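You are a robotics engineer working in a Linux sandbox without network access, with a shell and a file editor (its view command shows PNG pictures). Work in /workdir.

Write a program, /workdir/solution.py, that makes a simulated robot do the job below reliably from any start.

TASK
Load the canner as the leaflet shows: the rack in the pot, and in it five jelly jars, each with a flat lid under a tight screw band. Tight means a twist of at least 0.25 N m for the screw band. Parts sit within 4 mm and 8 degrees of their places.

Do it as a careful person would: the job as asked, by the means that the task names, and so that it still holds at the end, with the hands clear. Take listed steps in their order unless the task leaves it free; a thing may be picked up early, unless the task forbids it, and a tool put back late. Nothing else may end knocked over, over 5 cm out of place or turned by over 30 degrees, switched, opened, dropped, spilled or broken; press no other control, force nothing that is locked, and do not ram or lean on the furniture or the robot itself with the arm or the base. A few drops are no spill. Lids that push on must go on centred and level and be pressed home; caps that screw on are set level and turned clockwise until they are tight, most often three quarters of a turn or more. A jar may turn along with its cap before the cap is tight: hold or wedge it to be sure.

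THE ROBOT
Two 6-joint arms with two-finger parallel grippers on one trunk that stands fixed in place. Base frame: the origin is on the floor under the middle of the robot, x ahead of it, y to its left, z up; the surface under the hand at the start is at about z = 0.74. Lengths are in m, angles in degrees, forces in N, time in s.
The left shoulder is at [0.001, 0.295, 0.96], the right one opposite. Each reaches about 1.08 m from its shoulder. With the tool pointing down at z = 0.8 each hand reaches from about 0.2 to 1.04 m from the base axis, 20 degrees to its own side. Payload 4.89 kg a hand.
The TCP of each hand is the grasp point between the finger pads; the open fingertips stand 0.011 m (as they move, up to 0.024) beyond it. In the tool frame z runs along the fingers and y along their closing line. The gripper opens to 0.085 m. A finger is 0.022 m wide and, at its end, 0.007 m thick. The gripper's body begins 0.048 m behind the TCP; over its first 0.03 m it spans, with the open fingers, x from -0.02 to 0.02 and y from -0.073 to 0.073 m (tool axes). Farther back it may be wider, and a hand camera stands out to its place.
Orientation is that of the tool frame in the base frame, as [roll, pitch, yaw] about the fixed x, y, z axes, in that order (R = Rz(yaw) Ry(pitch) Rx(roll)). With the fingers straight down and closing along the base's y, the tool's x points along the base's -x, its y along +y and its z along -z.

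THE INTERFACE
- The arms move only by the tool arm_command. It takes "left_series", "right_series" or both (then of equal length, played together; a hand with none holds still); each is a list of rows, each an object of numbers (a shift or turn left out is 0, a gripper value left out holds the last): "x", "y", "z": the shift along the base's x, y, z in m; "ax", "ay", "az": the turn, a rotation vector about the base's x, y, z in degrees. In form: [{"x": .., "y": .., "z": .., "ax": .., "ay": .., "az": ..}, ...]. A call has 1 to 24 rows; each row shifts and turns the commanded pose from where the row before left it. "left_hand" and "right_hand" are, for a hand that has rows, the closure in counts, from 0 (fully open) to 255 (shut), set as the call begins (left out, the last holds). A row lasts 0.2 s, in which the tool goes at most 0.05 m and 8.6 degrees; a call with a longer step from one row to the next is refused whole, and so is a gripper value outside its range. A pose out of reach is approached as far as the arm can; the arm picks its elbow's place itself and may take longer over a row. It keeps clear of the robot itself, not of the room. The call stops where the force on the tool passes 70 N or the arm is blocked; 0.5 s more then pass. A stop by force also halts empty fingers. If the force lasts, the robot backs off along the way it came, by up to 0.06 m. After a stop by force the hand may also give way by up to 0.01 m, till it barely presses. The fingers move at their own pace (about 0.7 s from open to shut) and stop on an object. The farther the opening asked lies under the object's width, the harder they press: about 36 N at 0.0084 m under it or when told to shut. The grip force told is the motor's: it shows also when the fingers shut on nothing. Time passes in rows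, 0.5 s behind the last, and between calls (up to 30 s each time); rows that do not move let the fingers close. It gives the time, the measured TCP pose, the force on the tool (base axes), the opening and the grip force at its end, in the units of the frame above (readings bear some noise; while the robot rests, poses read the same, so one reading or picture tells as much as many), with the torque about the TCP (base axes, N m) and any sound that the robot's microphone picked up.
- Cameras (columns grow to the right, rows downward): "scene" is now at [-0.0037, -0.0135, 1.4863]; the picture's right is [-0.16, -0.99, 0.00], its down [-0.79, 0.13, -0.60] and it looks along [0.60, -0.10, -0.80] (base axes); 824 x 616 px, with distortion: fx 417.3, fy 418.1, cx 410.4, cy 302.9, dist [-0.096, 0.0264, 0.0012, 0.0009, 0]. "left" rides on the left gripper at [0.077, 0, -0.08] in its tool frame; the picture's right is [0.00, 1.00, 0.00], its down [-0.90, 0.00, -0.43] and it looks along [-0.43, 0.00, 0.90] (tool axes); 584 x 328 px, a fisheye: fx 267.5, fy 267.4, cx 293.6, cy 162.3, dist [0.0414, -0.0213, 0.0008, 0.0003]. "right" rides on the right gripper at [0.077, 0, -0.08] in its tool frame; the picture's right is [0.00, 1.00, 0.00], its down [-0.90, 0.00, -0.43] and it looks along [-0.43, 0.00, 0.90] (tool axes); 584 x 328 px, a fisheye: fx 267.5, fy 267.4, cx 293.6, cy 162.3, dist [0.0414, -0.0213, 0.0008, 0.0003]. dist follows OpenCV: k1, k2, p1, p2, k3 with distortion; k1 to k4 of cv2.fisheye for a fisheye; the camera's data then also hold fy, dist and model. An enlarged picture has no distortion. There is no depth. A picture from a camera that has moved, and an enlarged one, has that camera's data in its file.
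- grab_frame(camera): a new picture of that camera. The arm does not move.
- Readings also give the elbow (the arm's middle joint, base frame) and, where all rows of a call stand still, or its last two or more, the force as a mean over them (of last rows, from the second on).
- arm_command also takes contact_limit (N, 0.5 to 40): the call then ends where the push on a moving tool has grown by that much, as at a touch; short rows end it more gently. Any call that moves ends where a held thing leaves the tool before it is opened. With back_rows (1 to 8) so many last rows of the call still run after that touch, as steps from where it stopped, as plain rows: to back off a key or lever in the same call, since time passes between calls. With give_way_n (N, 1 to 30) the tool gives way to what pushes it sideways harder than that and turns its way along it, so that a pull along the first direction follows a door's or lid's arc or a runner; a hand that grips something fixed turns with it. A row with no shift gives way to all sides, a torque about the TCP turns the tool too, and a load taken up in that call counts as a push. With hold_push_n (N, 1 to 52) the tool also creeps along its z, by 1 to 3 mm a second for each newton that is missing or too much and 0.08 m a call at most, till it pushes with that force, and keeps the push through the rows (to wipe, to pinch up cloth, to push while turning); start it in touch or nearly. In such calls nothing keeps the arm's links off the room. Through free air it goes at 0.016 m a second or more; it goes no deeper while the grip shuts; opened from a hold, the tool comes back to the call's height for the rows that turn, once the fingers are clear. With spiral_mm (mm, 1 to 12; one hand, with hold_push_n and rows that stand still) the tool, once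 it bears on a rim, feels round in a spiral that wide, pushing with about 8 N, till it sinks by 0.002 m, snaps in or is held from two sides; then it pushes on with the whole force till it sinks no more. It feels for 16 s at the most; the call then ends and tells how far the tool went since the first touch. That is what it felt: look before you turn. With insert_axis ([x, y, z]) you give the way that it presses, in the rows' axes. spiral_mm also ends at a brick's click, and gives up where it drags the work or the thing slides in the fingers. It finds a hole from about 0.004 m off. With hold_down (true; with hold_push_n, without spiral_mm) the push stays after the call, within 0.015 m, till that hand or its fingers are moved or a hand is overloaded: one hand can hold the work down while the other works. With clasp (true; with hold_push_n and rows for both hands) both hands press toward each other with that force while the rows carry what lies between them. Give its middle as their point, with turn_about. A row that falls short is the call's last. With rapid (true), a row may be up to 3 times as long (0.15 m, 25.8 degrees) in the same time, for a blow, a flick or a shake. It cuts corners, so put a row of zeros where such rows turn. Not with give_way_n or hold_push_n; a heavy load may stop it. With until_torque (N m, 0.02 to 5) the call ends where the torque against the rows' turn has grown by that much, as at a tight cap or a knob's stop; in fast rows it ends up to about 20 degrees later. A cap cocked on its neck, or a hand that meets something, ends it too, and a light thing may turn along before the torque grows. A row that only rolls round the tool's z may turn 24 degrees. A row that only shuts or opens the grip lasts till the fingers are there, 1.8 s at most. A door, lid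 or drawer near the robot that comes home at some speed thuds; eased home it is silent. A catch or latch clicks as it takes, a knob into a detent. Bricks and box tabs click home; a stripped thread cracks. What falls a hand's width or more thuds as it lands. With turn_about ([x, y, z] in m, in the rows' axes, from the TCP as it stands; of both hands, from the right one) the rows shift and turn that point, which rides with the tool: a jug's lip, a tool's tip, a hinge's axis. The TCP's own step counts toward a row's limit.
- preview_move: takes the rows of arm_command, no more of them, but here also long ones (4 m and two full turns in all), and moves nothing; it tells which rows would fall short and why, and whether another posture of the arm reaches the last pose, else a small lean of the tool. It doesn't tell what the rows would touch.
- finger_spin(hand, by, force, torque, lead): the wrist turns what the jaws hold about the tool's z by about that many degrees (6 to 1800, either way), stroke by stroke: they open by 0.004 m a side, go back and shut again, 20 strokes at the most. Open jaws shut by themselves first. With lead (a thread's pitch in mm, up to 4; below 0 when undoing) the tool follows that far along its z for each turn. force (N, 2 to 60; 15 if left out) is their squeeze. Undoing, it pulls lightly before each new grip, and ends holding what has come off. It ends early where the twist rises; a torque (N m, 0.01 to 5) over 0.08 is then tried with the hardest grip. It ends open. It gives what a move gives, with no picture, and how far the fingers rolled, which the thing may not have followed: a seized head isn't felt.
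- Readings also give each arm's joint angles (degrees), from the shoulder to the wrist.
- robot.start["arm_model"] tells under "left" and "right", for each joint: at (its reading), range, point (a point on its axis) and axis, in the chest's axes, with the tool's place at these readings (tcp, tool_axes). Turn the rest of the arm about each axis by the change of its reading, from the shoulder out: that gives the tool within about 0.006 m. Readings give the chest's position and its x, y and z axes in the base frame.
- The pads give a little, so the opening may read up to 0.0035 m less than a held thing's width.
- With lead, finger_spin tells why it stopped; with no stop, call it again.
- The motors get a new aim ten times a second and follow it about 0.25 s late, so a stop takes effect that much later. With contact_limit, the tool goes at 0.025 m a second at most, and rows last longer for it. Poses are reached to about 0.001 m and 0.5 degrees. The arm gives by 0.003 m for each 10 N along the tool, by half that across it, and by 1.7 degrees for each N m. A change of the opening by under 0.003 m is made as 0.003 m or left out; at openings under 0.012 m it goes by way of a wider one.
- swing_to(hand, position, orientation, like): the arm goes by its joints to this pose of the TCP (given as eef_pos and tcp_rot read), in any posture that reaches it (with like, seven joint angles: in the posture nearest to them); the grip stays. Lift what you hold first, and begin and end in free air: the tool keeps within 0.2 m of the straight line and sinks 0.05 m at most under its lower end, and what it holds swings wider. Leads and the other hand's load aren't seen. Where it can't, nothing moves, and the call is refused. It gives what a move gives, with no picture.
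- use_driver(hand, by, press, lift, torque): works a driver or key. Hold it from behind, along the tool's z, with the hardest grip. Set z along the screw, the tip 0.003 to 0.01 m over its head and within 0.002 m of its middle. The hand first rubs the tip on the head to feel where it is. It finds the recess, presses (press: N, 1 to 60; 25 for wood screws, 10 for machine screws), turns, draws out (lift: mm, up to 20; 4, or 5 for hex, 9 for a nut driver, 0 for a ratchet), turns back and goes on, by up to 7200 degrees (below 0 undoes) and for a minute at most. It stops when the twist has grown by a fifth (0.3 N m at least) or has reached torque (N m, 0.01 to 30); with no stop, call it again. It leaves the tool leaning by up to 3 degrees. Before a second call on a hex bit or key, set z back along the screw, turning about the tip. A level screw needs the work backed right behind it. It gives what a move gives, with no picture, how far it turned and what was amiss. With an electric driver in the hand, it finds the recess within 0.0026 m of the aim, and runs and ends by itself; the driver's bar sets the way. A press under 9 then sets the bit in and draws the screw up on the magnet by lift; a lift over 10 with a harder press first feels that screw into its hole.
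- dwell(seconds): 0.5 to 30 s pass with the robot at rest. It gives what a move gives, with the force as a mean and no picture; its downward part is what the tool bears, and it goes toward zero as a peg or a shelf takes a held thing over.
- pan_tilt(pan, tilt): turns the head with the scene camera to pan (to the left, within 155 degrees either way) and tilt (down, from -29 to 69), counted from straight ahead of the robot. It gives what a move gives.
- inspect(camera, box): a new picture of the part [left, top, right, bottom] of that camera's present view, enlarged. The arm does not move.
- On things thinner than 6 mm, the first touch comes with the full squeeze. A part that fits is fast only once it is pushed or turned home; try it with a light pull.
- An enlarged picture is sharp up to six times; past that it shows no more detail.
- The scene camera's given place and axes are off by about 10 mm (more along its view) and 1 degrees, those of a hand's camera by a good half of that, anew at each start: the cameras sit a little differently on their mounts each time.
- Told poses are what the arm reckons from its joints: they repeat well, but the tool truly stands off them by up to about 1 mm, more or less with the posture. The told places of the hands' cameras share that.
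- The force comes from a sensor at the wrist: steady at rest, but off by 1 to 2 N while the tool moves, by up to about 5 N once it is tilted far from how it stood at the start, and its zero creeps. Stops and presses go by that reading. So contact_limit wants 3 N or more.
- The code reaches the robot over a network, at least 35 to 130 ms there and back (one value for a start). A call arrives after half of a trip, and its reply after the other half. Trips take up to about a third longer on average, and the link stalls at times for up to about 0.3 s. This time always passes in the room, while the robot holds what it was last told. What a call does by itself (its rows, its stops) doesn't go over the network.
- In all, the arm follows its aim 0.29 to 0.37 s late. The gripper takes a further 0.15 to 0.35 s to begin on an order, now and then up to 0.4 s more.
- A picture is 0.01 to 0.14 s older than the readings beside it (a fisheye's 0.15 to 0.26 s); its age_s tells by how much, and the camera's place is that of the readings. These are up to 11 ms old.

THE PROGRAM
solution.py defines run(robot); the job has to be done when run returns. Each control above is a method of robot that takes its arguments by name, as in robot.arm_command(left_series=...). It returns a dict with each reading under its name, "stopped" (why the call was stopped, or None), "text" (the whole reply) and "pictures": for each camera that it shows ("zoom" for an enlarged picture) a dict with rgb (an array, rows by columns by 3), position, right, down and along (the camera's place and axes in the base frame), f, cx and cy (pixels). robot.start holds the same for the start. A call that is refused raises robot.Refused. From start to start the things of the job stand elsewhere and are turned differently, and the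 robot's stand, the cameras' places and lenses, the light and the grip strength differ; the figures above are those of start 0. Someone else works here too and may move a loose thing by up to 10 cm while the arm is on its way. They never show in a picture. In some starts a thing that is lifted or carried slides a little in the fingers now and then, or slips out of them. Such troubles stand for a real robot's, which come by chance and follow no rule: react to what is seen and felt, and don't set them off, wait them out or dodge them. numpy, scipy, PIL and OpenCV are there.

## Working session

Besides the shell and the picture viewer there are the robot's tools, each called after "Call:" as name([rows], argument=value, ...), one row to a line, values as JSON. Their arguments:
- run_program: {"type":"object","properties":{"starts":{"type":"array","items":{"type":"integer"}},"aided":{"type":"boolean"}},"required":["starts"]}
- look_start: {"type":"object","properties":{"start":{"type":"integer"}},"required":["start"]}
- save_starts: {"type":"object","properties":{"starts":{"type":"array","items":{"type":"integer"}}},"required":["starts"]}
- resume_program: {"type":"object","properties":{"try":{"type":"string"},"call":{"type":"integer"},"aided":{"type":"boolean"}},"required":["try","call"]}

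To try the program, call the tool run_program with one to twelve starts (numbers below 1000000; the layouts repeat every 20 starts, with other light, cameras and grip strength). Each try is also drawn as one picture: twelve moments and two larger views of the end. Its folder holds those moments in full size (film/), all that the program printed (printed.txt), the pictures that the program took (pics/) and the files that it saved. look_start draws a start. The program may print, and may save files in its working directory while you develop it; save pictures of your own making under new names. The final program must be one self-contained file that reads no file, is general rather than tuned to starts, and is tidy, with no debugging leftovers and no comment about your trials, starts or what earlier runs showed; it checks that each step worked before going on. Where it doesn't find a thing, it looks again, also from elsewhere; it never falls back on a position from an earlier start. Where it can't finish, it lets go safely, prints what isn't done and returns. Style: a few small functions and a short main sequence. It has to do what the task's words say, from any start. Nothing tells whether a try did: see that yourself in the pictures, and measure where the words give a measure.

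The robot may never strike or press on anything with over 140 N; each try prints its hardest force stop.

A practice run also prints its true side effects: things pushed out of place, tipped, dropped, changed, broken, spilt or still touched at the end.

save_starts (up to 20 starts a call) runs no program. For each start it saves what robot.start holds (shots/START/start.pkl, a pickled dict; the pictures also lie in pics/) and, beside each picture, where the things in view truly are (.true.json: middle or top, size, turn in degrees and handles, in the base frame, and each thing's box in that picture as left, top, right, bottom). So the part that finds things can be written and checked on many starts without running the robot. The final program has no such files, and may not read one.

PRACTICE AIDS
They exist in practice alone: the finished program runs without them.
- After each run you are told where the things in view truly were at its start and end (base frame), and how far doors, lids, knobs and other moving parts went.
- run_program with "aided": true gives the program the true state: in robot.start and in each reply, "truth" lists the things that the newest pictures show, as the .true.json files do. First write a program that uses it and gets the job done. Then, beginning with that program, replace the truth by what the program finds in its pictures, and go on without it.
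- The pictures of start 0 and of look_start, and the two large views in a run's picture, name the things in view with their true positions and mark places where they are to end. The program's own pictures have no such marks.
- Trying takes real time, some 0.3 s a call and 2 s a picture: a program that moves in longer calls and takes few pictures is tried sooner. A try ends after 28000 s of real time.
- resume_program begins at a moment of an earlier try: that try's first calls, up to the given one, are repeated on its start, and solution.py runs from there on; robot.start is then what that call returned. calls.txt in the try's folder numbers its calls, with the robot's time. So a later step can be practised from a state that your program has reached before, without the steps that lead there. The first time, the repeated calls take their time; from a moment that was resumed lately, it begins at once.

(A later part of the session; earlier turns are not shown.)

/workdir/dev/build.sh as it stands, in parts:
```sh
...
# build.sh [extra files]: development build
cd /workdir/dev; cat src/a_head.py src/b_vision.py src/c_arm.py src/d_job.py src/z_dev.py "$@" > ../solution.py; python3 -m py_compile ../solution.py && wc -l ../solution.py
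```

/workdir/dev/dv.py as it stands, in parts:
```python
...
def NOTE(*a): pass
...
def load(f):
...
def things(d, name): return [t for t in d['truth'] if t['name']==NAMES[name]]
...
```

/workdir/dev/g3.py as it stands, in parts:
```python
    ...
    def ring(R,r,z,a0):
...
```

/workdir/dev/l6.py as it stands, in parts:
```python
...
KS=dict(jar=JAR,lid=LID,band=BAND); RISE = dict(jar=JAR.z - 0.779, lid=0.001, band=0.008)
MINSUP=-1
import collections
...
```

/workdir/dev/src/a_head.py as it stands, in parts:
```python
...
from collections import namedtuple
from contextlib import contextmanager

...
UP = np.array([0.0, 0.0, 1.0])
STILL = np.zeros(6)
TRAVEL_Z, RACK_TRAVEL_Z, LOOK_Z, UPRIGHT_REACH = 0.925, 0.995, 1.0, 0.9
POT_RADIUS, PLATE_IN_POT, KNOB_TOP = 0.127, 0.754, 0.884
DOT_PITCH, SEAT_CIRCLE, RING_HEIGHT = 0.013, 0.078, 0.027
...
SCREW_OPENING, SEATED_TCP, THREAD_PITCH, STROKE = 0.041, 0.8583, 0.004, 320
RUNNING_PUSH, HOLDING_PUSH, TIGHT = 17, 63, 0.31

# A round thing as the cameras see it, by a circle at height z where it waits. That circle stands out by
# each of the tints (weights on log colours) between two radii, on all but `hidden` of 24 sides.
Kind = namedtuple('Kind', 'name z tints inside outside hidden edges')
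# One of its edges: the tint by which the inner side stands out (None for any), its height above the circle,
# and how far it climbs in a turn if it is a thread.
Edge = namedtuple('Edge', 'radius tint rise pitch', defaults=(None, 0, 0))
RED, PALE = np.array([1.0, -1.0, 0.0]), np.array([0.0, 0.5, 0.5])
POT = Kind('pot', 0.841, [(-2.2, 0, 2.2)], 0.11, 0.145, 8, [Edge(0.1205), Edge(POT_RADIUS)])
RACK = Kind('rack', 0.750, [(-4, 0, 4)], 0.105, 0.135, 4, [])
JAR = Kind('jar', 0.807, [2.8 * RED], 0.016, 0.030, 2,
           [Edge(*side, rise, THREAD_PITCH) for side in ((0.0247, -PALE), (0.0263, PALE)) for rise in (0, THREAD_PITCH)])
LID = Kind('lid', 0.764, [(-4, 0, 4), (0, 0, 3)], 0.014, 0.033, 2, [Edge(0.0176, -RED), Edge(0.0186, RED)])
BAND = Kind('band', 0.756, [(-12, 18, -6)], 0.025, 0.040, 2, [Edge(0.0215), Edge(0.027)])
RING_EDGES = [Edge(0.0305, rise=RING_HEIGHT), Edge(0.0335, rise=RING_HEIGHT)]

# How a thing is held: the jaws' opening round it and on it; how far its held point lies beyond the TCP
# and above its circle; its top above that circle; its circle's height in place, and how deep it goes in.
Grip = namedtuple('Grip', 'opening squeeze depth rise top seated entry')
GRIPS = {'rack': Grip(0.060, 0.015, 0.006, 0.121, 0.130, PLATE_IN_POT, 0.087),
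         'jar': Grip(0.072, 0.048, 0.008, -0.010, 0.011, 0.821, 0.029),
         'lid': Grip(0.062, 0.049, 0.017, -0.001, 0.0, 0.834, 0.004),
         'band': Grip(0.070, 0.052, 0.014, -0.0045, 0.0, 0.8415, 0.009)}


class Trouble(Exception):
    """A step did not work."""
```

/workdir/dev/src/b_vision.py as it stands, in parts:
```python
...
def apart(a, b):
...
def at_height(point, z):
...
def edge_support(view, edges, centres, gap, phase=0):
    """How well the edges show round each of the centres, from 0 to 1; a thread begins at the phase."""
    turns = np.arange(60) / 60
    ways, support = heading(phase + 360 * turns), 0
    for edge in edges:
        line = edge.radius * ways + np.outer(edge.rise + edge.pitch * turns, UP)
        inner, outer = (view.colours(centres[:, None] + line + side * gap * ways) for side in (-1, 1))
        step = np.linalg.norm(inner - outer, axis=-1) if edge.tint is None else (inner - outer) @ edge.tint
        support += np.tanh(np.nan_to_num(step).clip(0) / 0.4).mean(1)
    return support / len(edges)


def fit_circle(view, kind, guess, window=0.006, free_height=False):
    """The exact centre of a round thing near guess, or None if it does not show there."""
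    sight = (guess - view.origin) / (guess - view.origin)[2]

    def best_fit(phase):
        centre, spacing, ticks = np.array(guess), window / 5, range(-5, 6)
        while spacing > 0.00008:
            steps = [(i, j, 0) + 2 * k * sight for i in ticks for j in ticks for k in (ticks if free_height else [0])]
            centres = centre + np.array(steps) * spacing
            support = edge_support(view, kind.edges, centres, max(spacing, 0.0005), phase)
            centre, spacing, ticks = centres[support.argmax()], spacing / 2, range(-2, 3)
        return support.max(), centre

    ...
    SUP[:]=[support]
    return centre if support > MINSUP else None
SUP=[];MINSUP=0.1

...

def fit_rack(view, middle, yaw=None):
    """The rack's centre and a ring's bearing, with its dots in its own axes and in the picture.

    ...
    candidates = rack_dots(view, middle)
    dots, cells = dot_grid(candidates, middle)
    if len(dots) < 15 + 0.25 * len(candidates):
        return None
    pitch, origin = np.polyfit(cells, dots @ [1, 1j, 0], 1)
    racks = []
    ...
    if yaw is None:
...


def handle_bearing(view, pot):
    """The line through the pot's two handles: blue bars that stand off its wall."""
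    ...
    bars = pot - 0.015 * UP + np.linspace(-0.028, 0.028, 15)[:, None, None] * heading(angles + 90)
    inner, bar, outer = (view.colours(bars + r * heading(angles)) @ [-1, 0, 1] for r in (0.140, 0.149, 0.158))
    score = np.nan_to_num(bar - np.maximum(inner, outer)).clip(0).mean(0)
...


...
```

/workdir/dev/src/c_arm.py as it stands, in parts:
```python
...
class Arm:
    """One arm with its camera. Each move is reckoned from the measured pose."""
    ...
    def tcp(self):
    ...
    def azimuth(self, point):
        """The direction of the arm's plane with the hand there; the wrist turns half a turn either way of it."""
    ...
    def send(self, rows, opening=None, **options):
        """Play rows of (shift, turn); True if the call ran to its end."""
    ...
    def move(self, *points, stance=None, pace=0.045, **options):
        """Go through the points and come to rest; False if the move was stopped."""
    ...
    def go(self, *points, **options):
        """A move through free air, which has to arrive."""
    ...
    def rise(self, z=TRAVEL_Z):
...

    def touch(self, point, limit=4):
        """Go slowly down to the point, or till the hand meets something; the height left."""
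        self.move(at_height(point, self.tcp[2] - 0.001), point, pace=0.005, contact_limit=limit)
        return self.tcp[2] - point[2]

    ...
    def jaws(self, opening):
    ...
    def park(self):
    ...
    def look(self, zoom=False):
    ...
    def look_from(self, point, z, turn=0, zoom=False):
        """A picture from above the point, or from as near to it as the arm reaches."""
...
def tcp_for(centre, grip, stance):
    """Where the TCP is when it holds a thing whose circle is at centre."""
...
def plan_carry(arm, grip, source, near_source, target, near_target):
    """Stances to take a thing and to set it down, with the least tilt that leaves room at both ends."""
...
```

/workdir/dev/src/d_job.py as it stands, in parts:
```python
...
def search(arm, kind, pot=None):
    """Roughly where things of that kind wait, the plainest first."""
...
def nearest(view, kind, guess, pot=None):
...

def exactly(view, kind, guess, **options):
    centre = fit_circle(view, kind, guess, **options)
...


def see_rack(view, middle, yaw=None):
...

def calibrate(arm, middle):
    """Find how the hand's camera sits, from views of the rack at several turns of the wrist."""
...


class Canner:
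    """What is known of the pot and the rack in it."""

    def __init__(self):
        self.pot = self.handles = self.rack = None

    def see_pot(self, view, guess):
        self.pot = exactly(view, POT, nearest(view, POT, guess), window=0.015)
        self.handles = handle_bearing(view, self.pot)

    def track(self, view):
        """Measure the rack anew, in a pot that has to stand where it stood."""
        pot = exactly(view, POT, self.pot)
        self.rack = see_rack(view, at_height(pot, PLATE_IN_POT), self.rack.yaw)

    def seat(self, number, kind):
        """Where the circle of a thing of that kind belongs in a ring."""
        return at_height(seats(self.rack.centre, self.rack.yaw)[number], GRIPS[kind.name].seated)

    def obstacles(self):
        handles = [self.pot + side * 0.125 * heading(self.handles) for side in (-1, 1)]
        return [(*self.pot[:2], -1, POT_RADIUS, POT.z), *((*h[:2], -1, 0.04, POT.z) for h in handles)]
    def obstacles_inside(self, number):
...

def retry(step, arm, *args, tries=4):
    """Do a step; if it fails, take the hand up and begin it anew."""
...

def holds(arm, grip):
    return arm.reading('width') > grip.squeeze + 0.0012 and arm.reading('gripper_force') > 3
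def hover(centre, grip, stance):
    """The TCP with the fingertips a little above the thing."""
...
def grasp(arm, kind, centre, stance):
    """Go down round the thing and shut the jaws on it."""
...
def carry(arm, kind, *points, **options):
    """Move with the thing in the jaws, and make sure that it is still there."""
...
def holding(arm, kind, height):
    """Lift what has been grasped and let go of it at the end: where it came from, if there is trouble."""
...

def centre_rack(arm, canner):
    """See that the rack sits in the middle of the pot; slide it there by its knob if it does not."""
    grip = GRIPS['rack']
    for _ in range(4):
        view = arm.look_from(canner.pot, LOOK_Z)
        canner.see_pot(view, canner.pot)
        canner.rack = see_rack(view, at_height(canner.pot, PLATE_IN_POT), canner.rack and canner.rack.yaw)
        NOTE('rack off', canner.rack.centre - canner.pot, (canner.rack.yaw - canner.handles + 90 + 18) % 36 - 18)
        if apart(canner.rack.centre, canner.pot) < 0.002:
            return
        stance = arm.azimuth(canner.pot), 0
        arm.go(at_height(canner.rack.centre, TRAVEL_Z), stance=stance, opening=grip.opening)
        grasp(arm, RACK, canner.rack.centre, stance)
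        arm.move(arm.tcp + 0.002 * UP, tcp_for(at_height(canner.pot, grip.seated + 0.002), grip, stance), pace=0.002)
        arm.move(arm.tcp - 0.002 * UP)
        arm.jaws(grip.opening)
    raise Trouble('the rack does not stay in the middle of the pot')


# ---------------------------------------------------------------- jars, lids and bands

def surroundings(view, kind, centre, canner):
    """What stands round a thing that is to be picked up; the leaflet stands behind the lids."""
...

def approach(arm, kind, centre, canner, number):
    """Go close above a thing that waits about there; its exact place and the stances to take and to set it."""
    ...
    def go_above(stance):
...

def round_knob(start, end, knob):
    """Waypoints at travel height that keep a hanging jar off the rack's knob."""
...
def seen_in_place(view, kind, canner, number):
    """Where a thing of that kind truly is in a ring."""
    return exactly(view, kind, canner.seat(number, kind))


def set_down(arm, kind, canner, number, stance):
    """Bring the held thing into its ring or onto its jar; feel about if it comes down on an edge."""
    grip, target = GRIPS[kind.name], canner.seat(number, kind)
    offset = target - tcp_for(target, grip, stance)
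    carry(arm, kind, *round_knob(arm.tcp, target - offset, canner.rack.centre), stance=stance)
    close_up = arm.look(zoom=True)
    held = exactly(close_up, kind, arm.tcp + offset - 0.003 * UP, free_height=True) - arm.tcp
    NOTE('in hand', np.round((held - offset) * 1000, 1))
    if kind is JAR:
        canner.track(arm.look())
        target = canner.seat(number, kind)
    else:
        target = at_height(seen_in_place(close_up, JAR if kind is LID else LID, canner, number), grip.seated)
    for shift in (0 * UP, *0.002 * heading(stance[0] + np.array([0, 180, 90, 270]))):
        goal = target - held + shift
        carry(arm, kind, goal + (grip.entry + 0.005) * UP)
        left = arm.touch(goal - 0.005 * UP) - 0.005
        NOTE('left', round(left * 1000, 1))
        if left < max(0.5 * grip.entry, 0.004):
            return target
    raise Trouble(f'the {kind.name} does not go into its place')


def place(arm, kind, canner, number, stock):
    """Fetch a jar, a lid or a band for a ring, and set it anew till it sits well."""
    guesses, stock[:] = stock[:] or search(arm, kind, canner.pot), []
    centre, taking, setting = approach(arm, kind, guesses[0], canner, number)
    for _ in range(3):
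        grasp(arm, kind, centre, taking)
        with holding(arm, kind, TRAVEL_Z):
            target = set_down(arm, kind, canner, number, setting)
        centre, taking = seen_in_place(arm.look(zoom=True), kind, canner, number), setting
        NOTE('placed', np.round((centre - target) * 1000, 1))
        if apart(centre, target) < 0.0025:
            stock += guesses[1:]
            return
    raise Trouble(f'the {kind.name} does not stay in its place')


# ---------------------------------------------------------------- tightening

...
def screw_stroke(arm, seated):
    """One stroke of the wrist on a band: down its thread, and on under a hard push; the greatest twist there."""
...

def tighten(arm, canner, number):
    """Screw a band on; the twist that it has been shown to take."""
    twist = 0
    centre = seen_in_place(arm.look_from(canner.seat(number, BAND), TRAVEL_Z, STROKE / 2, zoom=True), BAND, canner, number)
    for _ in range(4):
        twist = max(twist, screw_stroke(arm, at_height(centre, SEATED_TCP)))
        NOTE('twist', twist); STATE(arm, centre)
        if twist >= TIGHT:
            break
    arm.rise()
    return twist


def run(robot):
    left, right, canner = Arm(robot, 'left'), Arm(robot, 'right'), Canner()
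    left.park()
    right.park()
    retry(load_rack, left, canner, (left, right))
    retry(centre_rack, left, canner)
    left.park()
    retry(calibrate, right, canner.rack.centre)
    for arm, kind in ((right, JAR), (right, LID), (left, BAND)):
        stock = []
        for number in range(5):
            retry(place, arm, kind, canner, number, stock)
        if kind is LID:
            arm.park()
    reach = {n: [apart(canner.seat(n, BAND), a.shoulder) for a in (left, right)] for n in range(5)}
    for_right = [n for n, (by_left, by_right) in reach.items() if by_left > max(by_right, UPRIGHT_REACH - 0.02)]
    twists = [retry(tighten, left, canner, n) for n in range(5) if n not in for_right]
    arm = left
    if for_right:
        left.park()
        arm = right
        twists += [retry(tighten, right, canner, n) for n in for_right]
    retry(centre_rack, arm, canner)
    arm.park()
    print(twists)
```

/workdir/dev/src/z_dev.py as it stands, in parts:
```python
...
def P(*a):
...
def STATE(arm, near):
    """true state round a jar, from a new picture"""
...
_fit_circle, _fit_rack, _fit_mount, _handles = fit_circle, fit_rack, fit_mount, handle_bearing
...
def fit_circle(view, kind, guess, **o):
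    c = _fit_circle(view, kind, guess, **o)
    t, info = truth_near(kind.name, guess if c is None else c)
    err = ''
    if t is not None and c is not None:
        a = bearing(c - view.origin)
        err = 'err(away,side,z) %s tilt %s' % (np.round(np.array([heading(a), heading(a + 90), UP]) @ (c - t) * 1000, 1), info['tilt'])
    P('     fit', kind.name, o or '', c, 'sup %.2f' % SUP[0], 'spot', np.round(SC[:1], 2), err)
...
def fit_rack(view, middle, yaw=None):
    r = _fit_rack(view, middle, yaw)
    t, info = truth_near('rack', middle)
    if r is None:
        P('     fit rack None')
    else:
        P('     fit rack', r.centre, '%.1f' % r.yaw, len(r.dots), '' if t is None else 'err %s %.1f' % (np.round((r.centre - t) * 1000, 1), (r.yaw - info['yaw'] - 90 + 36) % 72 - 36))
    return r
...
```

```bash
cd /workdir/dev; cp -r src src_v2; python3 - <<'E'
import re
def sub(path, old, new, count=1):
    s=open(path).read()
    assert old in s, (path, old)
    open(path,'w').write(s.replace(old,new,count))
A='src/a_head.py'; s=open(A).read()
i=s.index('# A round thing as the cameras'); j=s.index('class Trouble')
s=s[:i]+'''# A round thing as the cameras see it, by a circle at height z where it waits. That circle stands out by
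# each of the tints (weights on log colours) between two radii, on all but `hidden` of 24 sides.
# Seen from near, its edges show with at least the support `plain`.
Kind = namedtuple('Kind', 'name z tints inside outside hidden plain edges')
# An edge: the tint by which its inner side stands out (None for any), its height above the circle,
# how far it climbs in a turn if it is a thread, and how far from it the two sides are compared.
Edge = namedtuple('Edge', 'radius tint rise pitch gap', defaults=(None, 0, 0, 0.0005))
RED, PALE, GOLD = np.array([[1, -1, 0], [0, 0.5, 0.5], [-12, 18, -6]])
POT = Kind('pot', 0.841, [(-2.2, 0, 2.2)], 0.11, 0.145, 8, 0.25, [Edge(0.1205), Edge(POT_RADIUS)])
RACK = Kind('rack', 0.750, [(-4, 0, 4)], 0.105, 0.135, 4, None, [])
JAR = Kind('jar', 0.807, [2.8 * RED], 0.016, 0.030, 2, 0.3,
           [Edge(*side, rise, THREAD_PITCH) for side in ((0.0247, -PALE), (0.0263, PALE)) for rise in (0, THREAD_PITCH)])
LID = Kind('lid', 0.764, [(-4, 0, 4), (0, 0, 3)], 0.014, 0.033, 2, 0.5, [Edge(0.0182, -2 * RED), Edge(0.0192, 2 * RED)])
BAND = Kind('band', 0.756, [GOLD], 0.025, 0.040, 2, 0.62, [Edge(0.0215), Edge(0.027), Edge(0.035, GOLD, gap=0.011)])
RING_EDGES = [Edge(0.0305, rise=RING_HEIGHT), Edge(0.0335, rise=RING_HEIGHT)]

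# How a thing is held: the jaws' opening round it and on it; how far its held point lies beyond the TCP
# and above its circle; its top above that circle. In place: its circle's height, how deep it goes in,
# the push that it takes, and how far off its middle may be.
Grip = namedtuple('Grip', 'opening squeeze depth rise top seated entry push slack')
GRIPS = {'rack': Grip(0.060, 0.015, 0.006, 0.121, 0.130, PLATE_IN_POT, 0.087, 4, 0.002),
         'jar': Grip(0.072, 0.048, 0.008, -0.010, 0.011, 0.821, 0.029, 4, 0.0025),
         'lid': Grip(0.062, 0.049, 0.017, -0.001, 0.0, 0.834, 0.004, 4, 0.0015),
         'band': Grip(0.070, 0.050, 0.014, -0.0045, 0.0, 0.8415, 0.009, 14, math.inf)}


'''+s[j:]
open(A,'w').write(s)
B='src/b_vision.py'
sub(B,'side * gap * ways','side * max(gap, edge.gap) * ways')
sub(B,'centres, max(spacing, 0.0005), phase)','centres, spacing, phase)')
sub(B,'window=0.006, free','window=0.008, free')
sub(B,'support > MINSUP','support > kind.plain')
sub(B,';MINSUP=0.1','')
C='src/c_arm.py'
sub(C,'''    def touch(self, point, limit=4):''','''    def touch(self, point, limit=4, pace=0.005):''')
sub(C,'point, pace=0.005, contact_limit','point, pace=pace, contact_limit')
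D='src/d_job.py'; s=open(D).read()
i=s.index('class Canner'); j=s.index('    def track(self')
s=s[:i]+'''class Canner:
    """What is known of the pot and the rack in it."""

    def __init__(self):
        self.pot = self.handles = self.rack = None

    def see_pot(self, view, guess):
        self.pot = exactly(view, POT, nearest(view, POT, guess), window=0.015)
        self.handles = handle_bearing(view, self.pot)

    def survey(self, arm):
        """Measure the pot and the rack anew; where they do not show, look from another side."""
        for turn in (0, 90, -90):
            view = arm.look_from(self.pot, LOOK_Z, turn)
            with suppress(Trouble):
                self.see_pot(view, self.pot)
                self.rack = see_rack(view, at_height(self.pot, PLATE_IN_POT), self.rack and self.rack.yaw)
                return
        raise Trouble('the pot with the rack in it is not to be seen')

'''+s[j:]
i=s.index('def retry('); j=s.index('def holds(')
s=s[:i]+'''def retry(step, arm, *args, again=None):
    """Do a step; if it fails, take the hand away and begin anew, with `again` if that is given."""
    for tries_left in reversed(range(5)):
        try:
            return step(arm, *args)
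        except Trouble as trouble:
            NOTE('trouble', step.__name__, trouble)
            if not tries_left:
                raise
            arm.park()
            step = again or step


def arm_for(arms, points):
    """The arm with the shorter way to the points; the other one makes room."""
    chosen, other = sorted(arms, key=lambda arm: max(apart(p, arm.shoulder) for p in points))
    other.park()
    return chosen


'''+s[j:]
i=s.index('def centre_rack('); j=s.index('# ---------------------------------------------------------------- jars, lids')
s=s[:i]+'''def centre_rack(arm, canner):
    """See that the rack sits in the middle of the pot and in line with its handles; else move it by its knob."""
    grip = GRIPS['rack']
    for _ in range(4):
        canner.survey(arm)
        askew = (canner.rack.yaw - canner.handles + 90 + 18) % 36 - 18
        NOTE('rack off', canner.rack.centre - canner.pot, askew)
        if apart(canner.rack.centre, canner.pot) < grip.slack and abs(askew) < 3:
            return
        stance = arm.azimuth(canner.pot), 0
        arm.go(at_height(canner.rack.centre, TRAVEL_Z), stance=stance, opening=grip.opening)
        grasp(arm, RACK, canner.rack.centre, stance)
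        goal = tcp_for(at_height(canner.pot, grip.seated), grip, stance)
        arm.move(arm.tcp + 0.003 * UP, goal + 0.003 * UP, stance=(stance[0] - askew, 0), pace=0.002)
        arm.move(arm.tcp - 0.003 * UP)
        arm.jaws(grip.opening)
    raise Trouble('the rack does not stay in the middle of the pot')


'''+s[j:]
i=s.index('def approach('); j=s.index('def round_knob(')
s=s[:i]+'''def go_above(arm, grip, centre, stance):
    arm.rise()
    arm.go(at_height(tcp_for(centre, grip, stance), TRAVEL_Z), stance=stance, opening=grip.opening)


def approach(arm, kind, centre, canner, number):
    """Go close above a thing that waits about there; its exact place and the stances to take and to set it."""
    grip = GRIPS[kind.name]

    def plan(view):
        return plan_carry(arm, grip, centre, surroundings(view, kind, centre, canner),
                          canner.seat(number, kind), canner.obstacles_inside(number))

    taking, _ = plan(None)
    for _ in range(3):
        go_above(arm, grip, centre, taking)
        view = arm.look()
        centre = nearest(view, kind, centre, canner.pot)
        taking, setting = plan(view)
        NOTE('plan', kind.name, number, centre, np.round(taking), np.round(setting))
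        if apart(tcp_for(centre, grip, taking), arm.tcp) > 0.03 or abs(taking[0] - arm.stance()[0]) > 15:
            go_above(arm, grip, centre, taking)
        arm.go(hover(centre, grip, taking) + 0.015 * UP, stance=taking)
        close = fit_circle(arm.look(zoom=True), kind, centre)
        if close is not None:
            return close, taking, setting
    raise Trouble(f'the {kind.name} does not stay in its place')


'''+s[j:]
i=s.index('def set_down('); j=s.index('# ---------------------------------------------------------------- tightening')
s=s[:i]+'''def set_down(arm, kind, canner, number, stance):
    """Bring the held thing into its ring or onto its jar, feeling about if it bears on an edge; where it belongs."""
    grip, target = GRIPS[kind.name], canner.seat(number, kind)
    offset = target - tcp_for(target, grip, stance)
    carry(arm, kind, *round_knob(arm.tcp, target - offset, canner.rack.centre), stance=stance)
    close_up = arm.look(zoom=True)
    held = exactly(close_up, kind, arm.tcp + offset - 0.003 * UP, window=0.006, free_height=True) - arm.tcp
    NOTE('in hand', np.round((held - offset) * 1000, 1))
    if kind is JAR:
        canner.track(arm.look())
        target = canner.seat(number, kind)
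    else:
        target = at_height(seen_in_place(close_up, JAR if kind is LID else LID, canner, number), grip.seated)
    goal, home = target - held, max(0.4 * grip.entry, 0.0035)
    carry(arm, kind, goal + (grip.entry + 0.005) * UP)
    arm.touch(goal - 0.006 * UP, grip.push, pace=0.003)
    NOTE('left', np.round((arm.tcp - goal) * 1000, 1))
    if arm.tcp[2] > goal[2] + home:
        arm.send([STILL] * 2, hold_push_n=10, spiral_mm=3, insert_axis=[0, 0, -1])
        NOTE('spiral', np.round((arm.tcp - goal) * 1000, 1))
    if arm.tcp[2] > goal[2] + home:
        raise Trouble(f'the {kind.name} does not go into its place')
    return target


def settle(arm, kind, canner, number, centre, taking, setting):
    """Take the thing at centre to its ring, and set it anew till it is seen to sit well."""
    for _ in range(3):
        grasp(arm, kind, centre, taking)
        with holding(arm, kind, TRAVEL_Z):
            target = set_down(arm, kind, canner, number, setting)
        centre, taking = seen_in_place(arm.look(zoom=True), kind, canner, number), setting
        NOTE('placed', np.round((centre - target) * 1000, 1))
        if apart(centre, target) < GRIPS[kind.name].slack:
            return
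    raise Trouble(f'the {kind.name} does not stay in its place')


def place(arm, kind, canner, number, stock):
    """Fetch a jar, a lid or a band for a ring, from the next of the places where such things were seen."""
    stock += [] if stock else search(arm, kind, canner.pot)
    settle(arm, kind, canner, number, *approach(arm, kind, stock.pop(0), canner, number))


def place_again(arm, kind, canner, number, stock):
    """After a mishap, see first how the canner stands and whether the thing has come to its ring all the same."""
    canner.survey(arm)
    grip, seat, inside = GRIPS[kind.name], canner.seat(number, kind), canner.obstacles_inside(number)
    centre = fit_circle(arm.look_from(seat, TRAVEL_Z, zoom=True), kind, seat, window=0.012)
    if centre is None:
        place(arm, kind, canner, number, stock)
    elif kind is not BAND:
        taking, setting = plan_carry(arm, grip, centre, inside, seat, inside)
        go_above(arm, grip, centre, taking)
        settle(arm, kind, canner, number, centre, taking, setting)


'''+s[j:]
i=s.index('def tighten(')
s=s[:i]+'''def tighten(arm, canner, number):
    """Screw a band on, till it has taken the twist."""
    for _ in range(2):
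        view = arm.look_from(canner.seat(number, BAND), TRAVEL_Z, STROKE / 2, zoom=True)
        centre = seen_in_place(view, LID, canner, number)
        exactly(view, BAND, at_height(centre, GRIPS['band'].seated))
        for _ in range(2):
            twist = screw_stroke(arm, at_height(centre, SEATED_TCP))
            NOTE('twist', twist); STATE(arm, centre)
            if twist >= TIGHT:
                return arm.rise()
    raise Trouble('a band does not take the twist')


def tighten_again(arm, canner, number):
    canner.survey(arm)
    tighten(arm, canner, number)


def run(robot):
    arms, canner = (Arm(robot, 'left'), Arm(robot, 'right')), Canner()
    for arm in arms:
        arm.park()
    arm = arm_for(arms, search(arm, RACK)[:1])
    retry(load_rack, arm, canner, arms)
    retry(centre_rack, arm, canner)
    arm.park()
    retry(calibrate, arms[arm is arms[0]], canner.rack.centre)
    for kind in (JAR, LID, BAND):
        for arm in arms:
            arm.park()
        stock = search(arm, kind, canner.pot)
        arm = arm_for(arms, stock[:5])
        for number in range(5):
            retry(place, arm, kind, canner, number, stock, again=place_again)
    for number in sorted(range(5), key=lambda n: -canner.seat(n, BAND)[1]):
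        arm = arm_for(arms, [canner.seat(number, BAND)])
        try:
            retry(tighten, arm, canner, number, again=tighten_again)
        except Trouble as trouble:
            print(trouble)
    retry(centre_rack, arm_for(arms, [canner.pot]), canner)
    for arm in arms:
        arm.park()
'''
open(D,'w').write(s)
sub(A,'import contextmanager','import contextmanager, suppress')
E
./build.sh; sed -i "s/^LID=LID.*//; s/^MINSUP=-1/KS={k:v._replace(plain=-1) for k,v in KS.items()}/" l6.py; python3 l6.py | grep band; cat > l2.py <<'E'
exec(open('dv.py').read())
R='../runs/018_start17/v%04d.pkl'
for n,g,fh in ((229,[0.63,0.36,0.756],0),(235,[0.8834,-0.0777,0.9161],1),(274,[0.885,-0.077,0.8415],0),(280,[0.8834,-0.0777,0.9161],1),(301,[0.625,0.26,0.756],0),(307,[0.8834,-0.0777,0.9161],1),(307,[0.885,-0.077,0.8415],0)):
    v=load(R%n)['view']; print(n,fit_circle(v,BAND._replace(plain=0),np.array(g),0.006 if fh else 0.008,fh),SUP)
v=load(R%274)['view']; print(fit_circle(v,LID._replace(plain=0),np.array([0.885,-0.077,0.834])),SUP)
for n in (147,162,177,192,203,218):
    d=load(R%n); t=min(things(d,'lid'),key=lambda t:np.linalg.norm(np.array(t['centre'])-d['p'])); c=np.array(t['centre'])+0.001*UP
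    print(n,(fit_circle(d['view'],LID,c+0.002,0.006,True)-c)*1000,SUP)
E
python3 l2.py; grep -h "fit jar {'free" ../runs/018*/log.txt | grep -o "sup 0.[0-9]*" | tr '\n' ' '
```

```text
1002 ../solution.py
('band', 'place', False) [0.61 0.66 0.66 0.66 0.66 0.72 0.65 0.65 0.69 0.75 0.67 0.68 0.7 0.68 0.71 0.62 0.63 0.69 0.67 0.66 0.67]
('band', 'set_down', False) [0.32 0.35 0.38 0.34 0.4 0.36 0.36 0.41 0.42 0.39 0.4 0.42 0.38 0.42 0.43 0.6 0.62 0.61 0.58 0.61 0.6 0.61 0.6]
229 [0.6295 0.3631 0.756 ] [np.float32(0.8774584)]
235 [ 0.8841 -0.0777  0.9158] [np.float32(0.89289063)]
274 [ 0.888  -0.0771  0.8415] [np.float32(0.7445398)]
280 [ 0.8814 -0.0776  0.9212] [np.float32(0.686938)]
301 [0.6242 0.2591 0.756 ] [np.float32(0.88939124)]
307 [ 0.8839 -0.0777  0.9158] [np.float32(0.91079086)]
307 [ 0.8745 -0.0815  0.8415] [np.float32(0.5949969)]
[ 0.8875 -0.0766  0.834 ] [np.float64(0.6017178175880693)]
147 [-0.3685  0.8997 -0.1   ] [np.float64(0.9993877481700941)]
162 [-0.4828  0.648  -0.1   ] [np.float64(0.9972358105294562)]
177 [ 0.9308  0.5368 -0.1   ] [np.float64(0.9995576208882586)]
192 [-0.1235  0.9773 -0.4   ] [np.float64(0.9997284809891681)]
203 [0.4369 1.0054 0.5   ] [np.float64(0.9997112377807422)]
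218 [0.1741 0.5366 0.5   ] [np.float64(0.9996916707895469)]
sup 0.77 sup 0.70 sup 0.79 sup 0.70 sup 0.66 sup 0.83 sup 0.76 sup 0.72 sup 0.76 sup 0.78 sup 0.72 sup 0.68 sup 0.70 sup 0.76 sup 0.72 
```

```bash
cd /workdir/dev; python3 - <<'E'
def sub(path, old, new, count=1):
    s=open(path).read()
    assert old in s, (path, old)
    open(path,'w').write(s.replace(old,new,count))
A,B,D,Z='src/a_head.py','src/b_vision.py','src/d_job.py','src/z_dev.py'
sub(A,"RED, PALE, GOLD = np.array([[1, -1, 0], [0, 0.5, 0.5], [-12, 18, -6]])","RED, BLUE, PALE, GOLD = np.array([[1, -1, 0], [-1, 0, 1], [0, 0.5, 0.5], [-12, 18, -6]])")
sub(A,"[(-2.2, 0, 2.2)]","[2.2 * BLUE]"); sub(A,"[(-4, 0, 4)]","[4 * BLUE]"); sub(A,"[(-4, 0, 4), (0, 0, 3)], 0.014, 0.033, 2, 0.5,","[4 * BLUE, (0, 0, 3)], 0.014, 0.033, 2, 0.42,")
sub(A,"Edge(0.0335, rise=RING_HEIGHT)]\n","Edge(0.0335, rise=RING_HEIGHT)]\nBAND_ROUND_LID = [Edge(0.0205, BLUE, rise=0.005, gap=0.004)]\n")
sub(B,'near guess, or None if it does not show there."""','near guess."""')
sub(B,"    return centre if support > kind.plain else None\n","    if support < kind.plain:\n        raise Trouble(f'the {kind.name} does not show where it should be')\n    return centre\n")
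sub(B,"len(candidates):\n        return None\n","len(candidates):\n        raise Trouble('the rack does not show clearly')\n")
sub(B,"@ [-1, 0, 1] for r","@ BLUE for r")
s=open(D).read()
i=s.index('def exactly('); j=s.index('def calibrate(')
s=s[:i]+s[j:]
s=s.replace('exactly(','fit_circle(').replace('see_rack(','fit_rack(')
open(D,'w').write(s)
sub(D,"""        close = fit_circle(arm.look(zoom=True), kind, centre)
        if close is not None:
            return close, taking, setting
""","""        with suppress(Trouble):
            return fit_circle(arm.look(zoom=True), kind, centre), taking, setting
""")
sub(D,'''    """Where a thing of that kind truly is in a ring."""
    return fit_circle(view, kind, canner.seat(number, kind))
''','''    """Where a thing of that kind truly is in a ring; for a band, where the lid shows through it."""
    shown = LID if kind is BAND else kind
    centre = fit_circle(view, shown, canner.seat(number, shown))
    if kind is BAND:
        NOTE('banded', edge_support(view, BAND_ROUND_LID, centre[None], 0))
    if kind is BAND and edge_support(view, BAND_ROUND_LID, centre[None], 0) < 0.4:
        raise Trouble('there is no band on the lid')
    return centre
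''')
sub(D,"""    centre = fit_circle(arm.look_from(seat, TRAVEL_Z, zoom=True), kind, seat, window=0.012)
    if centre is None:
        place(arm, kind, canner, number, stock)
    elif kind is not BAND:
""","""    view = arm.look_from(seat, TRAVEL_Z, zoom=True)
    try:
        centre = seen_in_place(view, kind, canner, number)
    except Trouble:
        return place(arm, kind, canner, number, stock)
    if kind is not BAND:
""")
sub(D,"""        centre = seen_in_place(view, LID, canner, number)
        fit_circle(view, BAND, at_height(centre, GRIPS['band'].seated))
""","""        centre = seen_in_place(view, BAND, canner, number)
""")
sub(Z,"    c = _fit_circle(view, kind, guess, **o)\n","    try:\n        c = _fit_circle(view, kind, guess, **o)\n    except Trouble:\n        P('     fit', kind.name, 'FAILS near', guess, 'sup %.2f' % SUP[0])\n        raise\n")
sub(Z,"    r = _fit_rack(view, middle, yaw)\n","    try:\n        r = _fit_rack(view, middle, yaw)\n    except Trouble:\n        P('     fit rack FAILS')\n        raise\n")
E
./build.sh; cat > l2.py <<'E'
exec(open('dv.py').read())
R='../runs/018_start17/v%04d.pkl'
for n in (152,167,182,197,223,235,274):
    d=load(R%n); t=min(things(d,'lid'),key=lambda t:apart(t['centre'],d['p'])); c=fit_circle(d['view'],LID,np.array(t['centre'])+0.001*UP)
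    print(n,edge_support(d['view'],BAND_ROUND_LID,c[None],0))
E
python3 l2.py
```

```text
1005 ../solution.py
152 [0.023]
167 [0.0281]
182 [0.027]
197 [0.0322]
223 [0.0176]
235 [0.0258]
274 [0.8083]
```

Call:
run_program(starts=[14,17,3], aided=true)

```text
start 14: the program ran to its end; ended at 2365 s after 1705 calls; force stops 0; side effects: none; picture: runs/021_start14/film.png
truly, at the start (base frame, m): canner pot middle [0.593, -0.073, 0.79], turned -88.0 degrees; jar rack middle [0.733, 0.272, 0.81], turned -37.0 degrees; jelly jar middle [0.409, -0.153, 0.779], turned -87.0 degrees; flat lid middle [0.684, -0.288, 0.763], turned -93.0 degrees; jelly jar middle [0.393, -0.278, 0.779], turned -154.0 degrees; flat lid middle [0.68, -0.373, 0.763], turned -93.0 degrees; jelly jar middle [0.429, -0.483, 0.779], turned 83.0 degrees; flat lid middle [0.676, -0.458, 0.763], turned -93.0 degrees; jelly jar middle [0.409, -0.385, 0.779], turned -43.0 degrees; flat lid middle [0.598, -0.326, 0.763], turned -93.0 degrees; jelly jar middle [0.484, -0.29, 0.779], turned 99.0 degrees; flat lid middle [0.594, -0.412, 0.763], turned -93.0 degrees; screw band middle [0.387, -0.057, 0.748], turned -109.0 degrees; screw band middle [0.396, 0.047, 0.748], turned -61.0 degrees; screw band middle [0.427, 0.143, 0.748], turned -87.0 degrees; screw band middle [0.399, 0.259, 0.748], turned 153.0 degrees
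truly, at the end (base frame, m): canner pot middle [0.593, -0.073, 0.79], turned -88.0 degrees; jar rack middle [0.591, -0.072, 0.814], turned -89.0 degrees; jelly jar middle [0.615, -0.147, 0.793], turned -131.0 degrees; flat lid middle [0.612, 0.002, 0.833], turned -78.0 degrees; jelly jar middle [0.612, 0.002, 0.793], turned -92.0 degrees; flat lid middle [0.528, -0.027, 0.833], turned -168.0 degrees; jelly jar middle [0.527, -0.119, 0.793], turned -45.0 degrees; flat lid middle [0.667, -0.07, 0.833], turned 24.0 degrees; jelly jar middle [0.668, -0.07, 0.793], turned 121.0 degrees; flat lid middle [0.527, -0.118, 0.833], turned 124.0 degrees; jelly jar middle [0.528, -0.028, 0.793], turned 32.0 degrees; flat lid middle [0.616, -0.147, 0.833], turned 165.0 degrees; screw band middle [0.615, -0.147, 0.828], turned 46.0 degrees; screw band middle [0.528, -0.028, 0.828], turned 122.0 degrees; screw band middle [0.527, -0.119, 0.828], turned 36.0 degrees; screw band middle [0.612, 0.002, 0.828], turned 75.0 degrees
a band does not take the twist
a band does not take the twist
a band does not take the twist
a band does not take the twist

start 17: the program ran to its end; ended at 2293 s after 1669 calls; force stops 0; side effects: none; picture: runs/021_start17/film.png
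truly, at the start (base frame, m): canner pot middle [0.807, -0.067, 0.79], turned -99.0 degrees; jar rack middle [0.899, 0.375, 0.81], turned -103.0 degrees; jelly jar middle [0.593, -0.171, 0.779], turned -94.0 degrees; flat lid middle [0.916, -0.338, 0.763], turned -90.0 degrees; jelly jar middle [0.6, -0.255, 0.779], turned -95.0 degrees; flat lid middle [0.916, -0.423, 0.763], turned -90.0 degrees; jelly jar middle [0.704, -0.359, 0.779], turned -172.0 degrees; flat lid middle [0.916, -0.508, 0.763], turned -90.0 degrees; jelly jar middle [0.749, -0.618, 0.779], turned -140.0 degrees; flat lid middle [0.832, -0.38, 0.763], turned -90.0 degrees; jelly jar middle [0.692, -0.477, 0.779], turned 53.0 degrees; flat lid middle [0.832, -0.466, 0.763], turned -90.0 degrees; screw band middle [0.599, -0.021, 0.748], turned -96.0 degrees; screw band middle [0.608, 0.073, 0.748], turned -96.0 degrees; screw band middle [0.594, 0.161, 0.748], turned -90.0 degrees; screw band middle [0.624, 0.259, 0.748], turned -99.0 degrees
truly, at the end (base frame, m): canner pot middle [0.81, -0.069, 0.79], turned -101.0 degrees; jar rack middle [0.809, -0.069, 0.814], turned -102.0 degrees; jelly jar middle [0.884, -0.085, 0.793], turned 127.0 degrees; flat lid middle [0.846, 0.0, 0.833], turned 18.0 degrees; jelly jar middle [0.847, 0.0, 0.793], turned 23.0 degrees; flat lid middle [0.758, -0.012, 0.833], turned 126.0 degrees; jelly jar middle [0.758, -0.012, 0.793], turned 50.0 degrees; flat lid middle [0.884, -0.085, 0.833], turned 102.0 degrees; jelly jar middle [0.819, -0.147, 0.793], turned 30.0 degrees; flat lid middle [0.819, -0.148, 0.833], turned 71.0 degrees; jelly jar middle [0.739, -0.102, 0.793], turned -179.0 degrees; flat lid middle [0.738, -0.103, 0.833], turned 31.0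 degrees; screw band middle [0.819, -0.147, 0.828], turned -24.0 degrees; screw band middle [0.739, -0.102, 0.828], turned -62.0 degrees; screw band middle [0.758, -0.012, 0.828], turned 33.0 degrees; screw band middle [0.847, 0.0, 0.828], turned -73.0 degrees
a band does not take the twist
a band does not take the twist
a band does not take the twist

start 3: the program ran to its end; ended at 677 s after 476 calls; force stops 0; side effects: none; picture: runs/021_start3/film.png
truly, at the start (base frame, m): canner pot middle [0.7, 0.007, 0.79], turned -87.0 degrees; jar rack middle [0.679, 0.312, 0.81], turned 3.0 degrees; jelly jar middle [0.49, -0.033, 0.779], turned 154.0 degrees; flat lid middle [0.789, -0.223, 0.763], turned -86.0 degrees; jelly jar middle [0.596, -0.211, 0.779], turned -96.0 degrees; flat lid middle [0.794, -0.307, 0.763], turned -86.0 degrees; jelly jar middle [0.502, -0.188, 0.779], turned 81.0 degrees; flat lid middle [0.8, -0.392, 0.763], turned -86.0 degrees; jelly jar middle [0.522, -0.483, 0.779], turned -55.0 degrees; flat lid middle [0.708, -0.27, 0.763], turned -86.0 degrees; jelly jar middle [0.578, -0.349, 0.779], turned -69.0 degrees; flat lid middle [0.713, -0.356, 0.763], turned -86.0 degrees; screw band middle [0.498, 0.07, 0.748], turned -83.0 degrees; screw band middle [0.47, 0.159, 0.748], turned -110.0 degrees; screw band middle [0.482, 0.257, 0.748], turned -83.0 degrees; screw band middle [0.503, 0.36, 0.748], turned -99.0 degrees
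truly, at the end (base frame, m): canner pot middle [0.7, 0.007, 0.79], turned -87.0 degrees; jar rack middle [0.699, 0.007, 0.814], turned -14.0 degrees; jelly jar middle [0.727, -0.066, 0.793], turned -107.0 degrees; flat lid middle [0.639, -0.044, 0.833], turned 159.0 degrees; jelly jar middle [0.717, 0.082, 0.793], turned -164.0 degrees; flat lid middle [0.635, 0.048, 0.833], turned -158.0 degrees; jelly jar middle [0.775, 0.013, 0.793], turned -17.0 degrees; flat lid middle [0.717, 0.082, 0.833], turned -158.0 degrees; jelly jar middle [0.634, 0.048, 0.793], turned -133.0 degrees; flat lid middle [0.776, 0.013, 0.833], turned 165.0 degrees; jelly jar middle [0.639, -0.044, 0.793], turned 174.0 degrees; flat lid middle [0.727, -0.066, 0.833], turned 12.0 degrees; screw band middle [0.775, 0.013, 0.828], turned 73.0 degrees; screw band middle [0.727, -0.066, 0.828], turned -106.0 degrees; screw band middle [0.639, -0.044, 0.828], turned 64.0 degrees; screw band middle [0.717, 0.082, 0.828], turned 91.0 degrees
```

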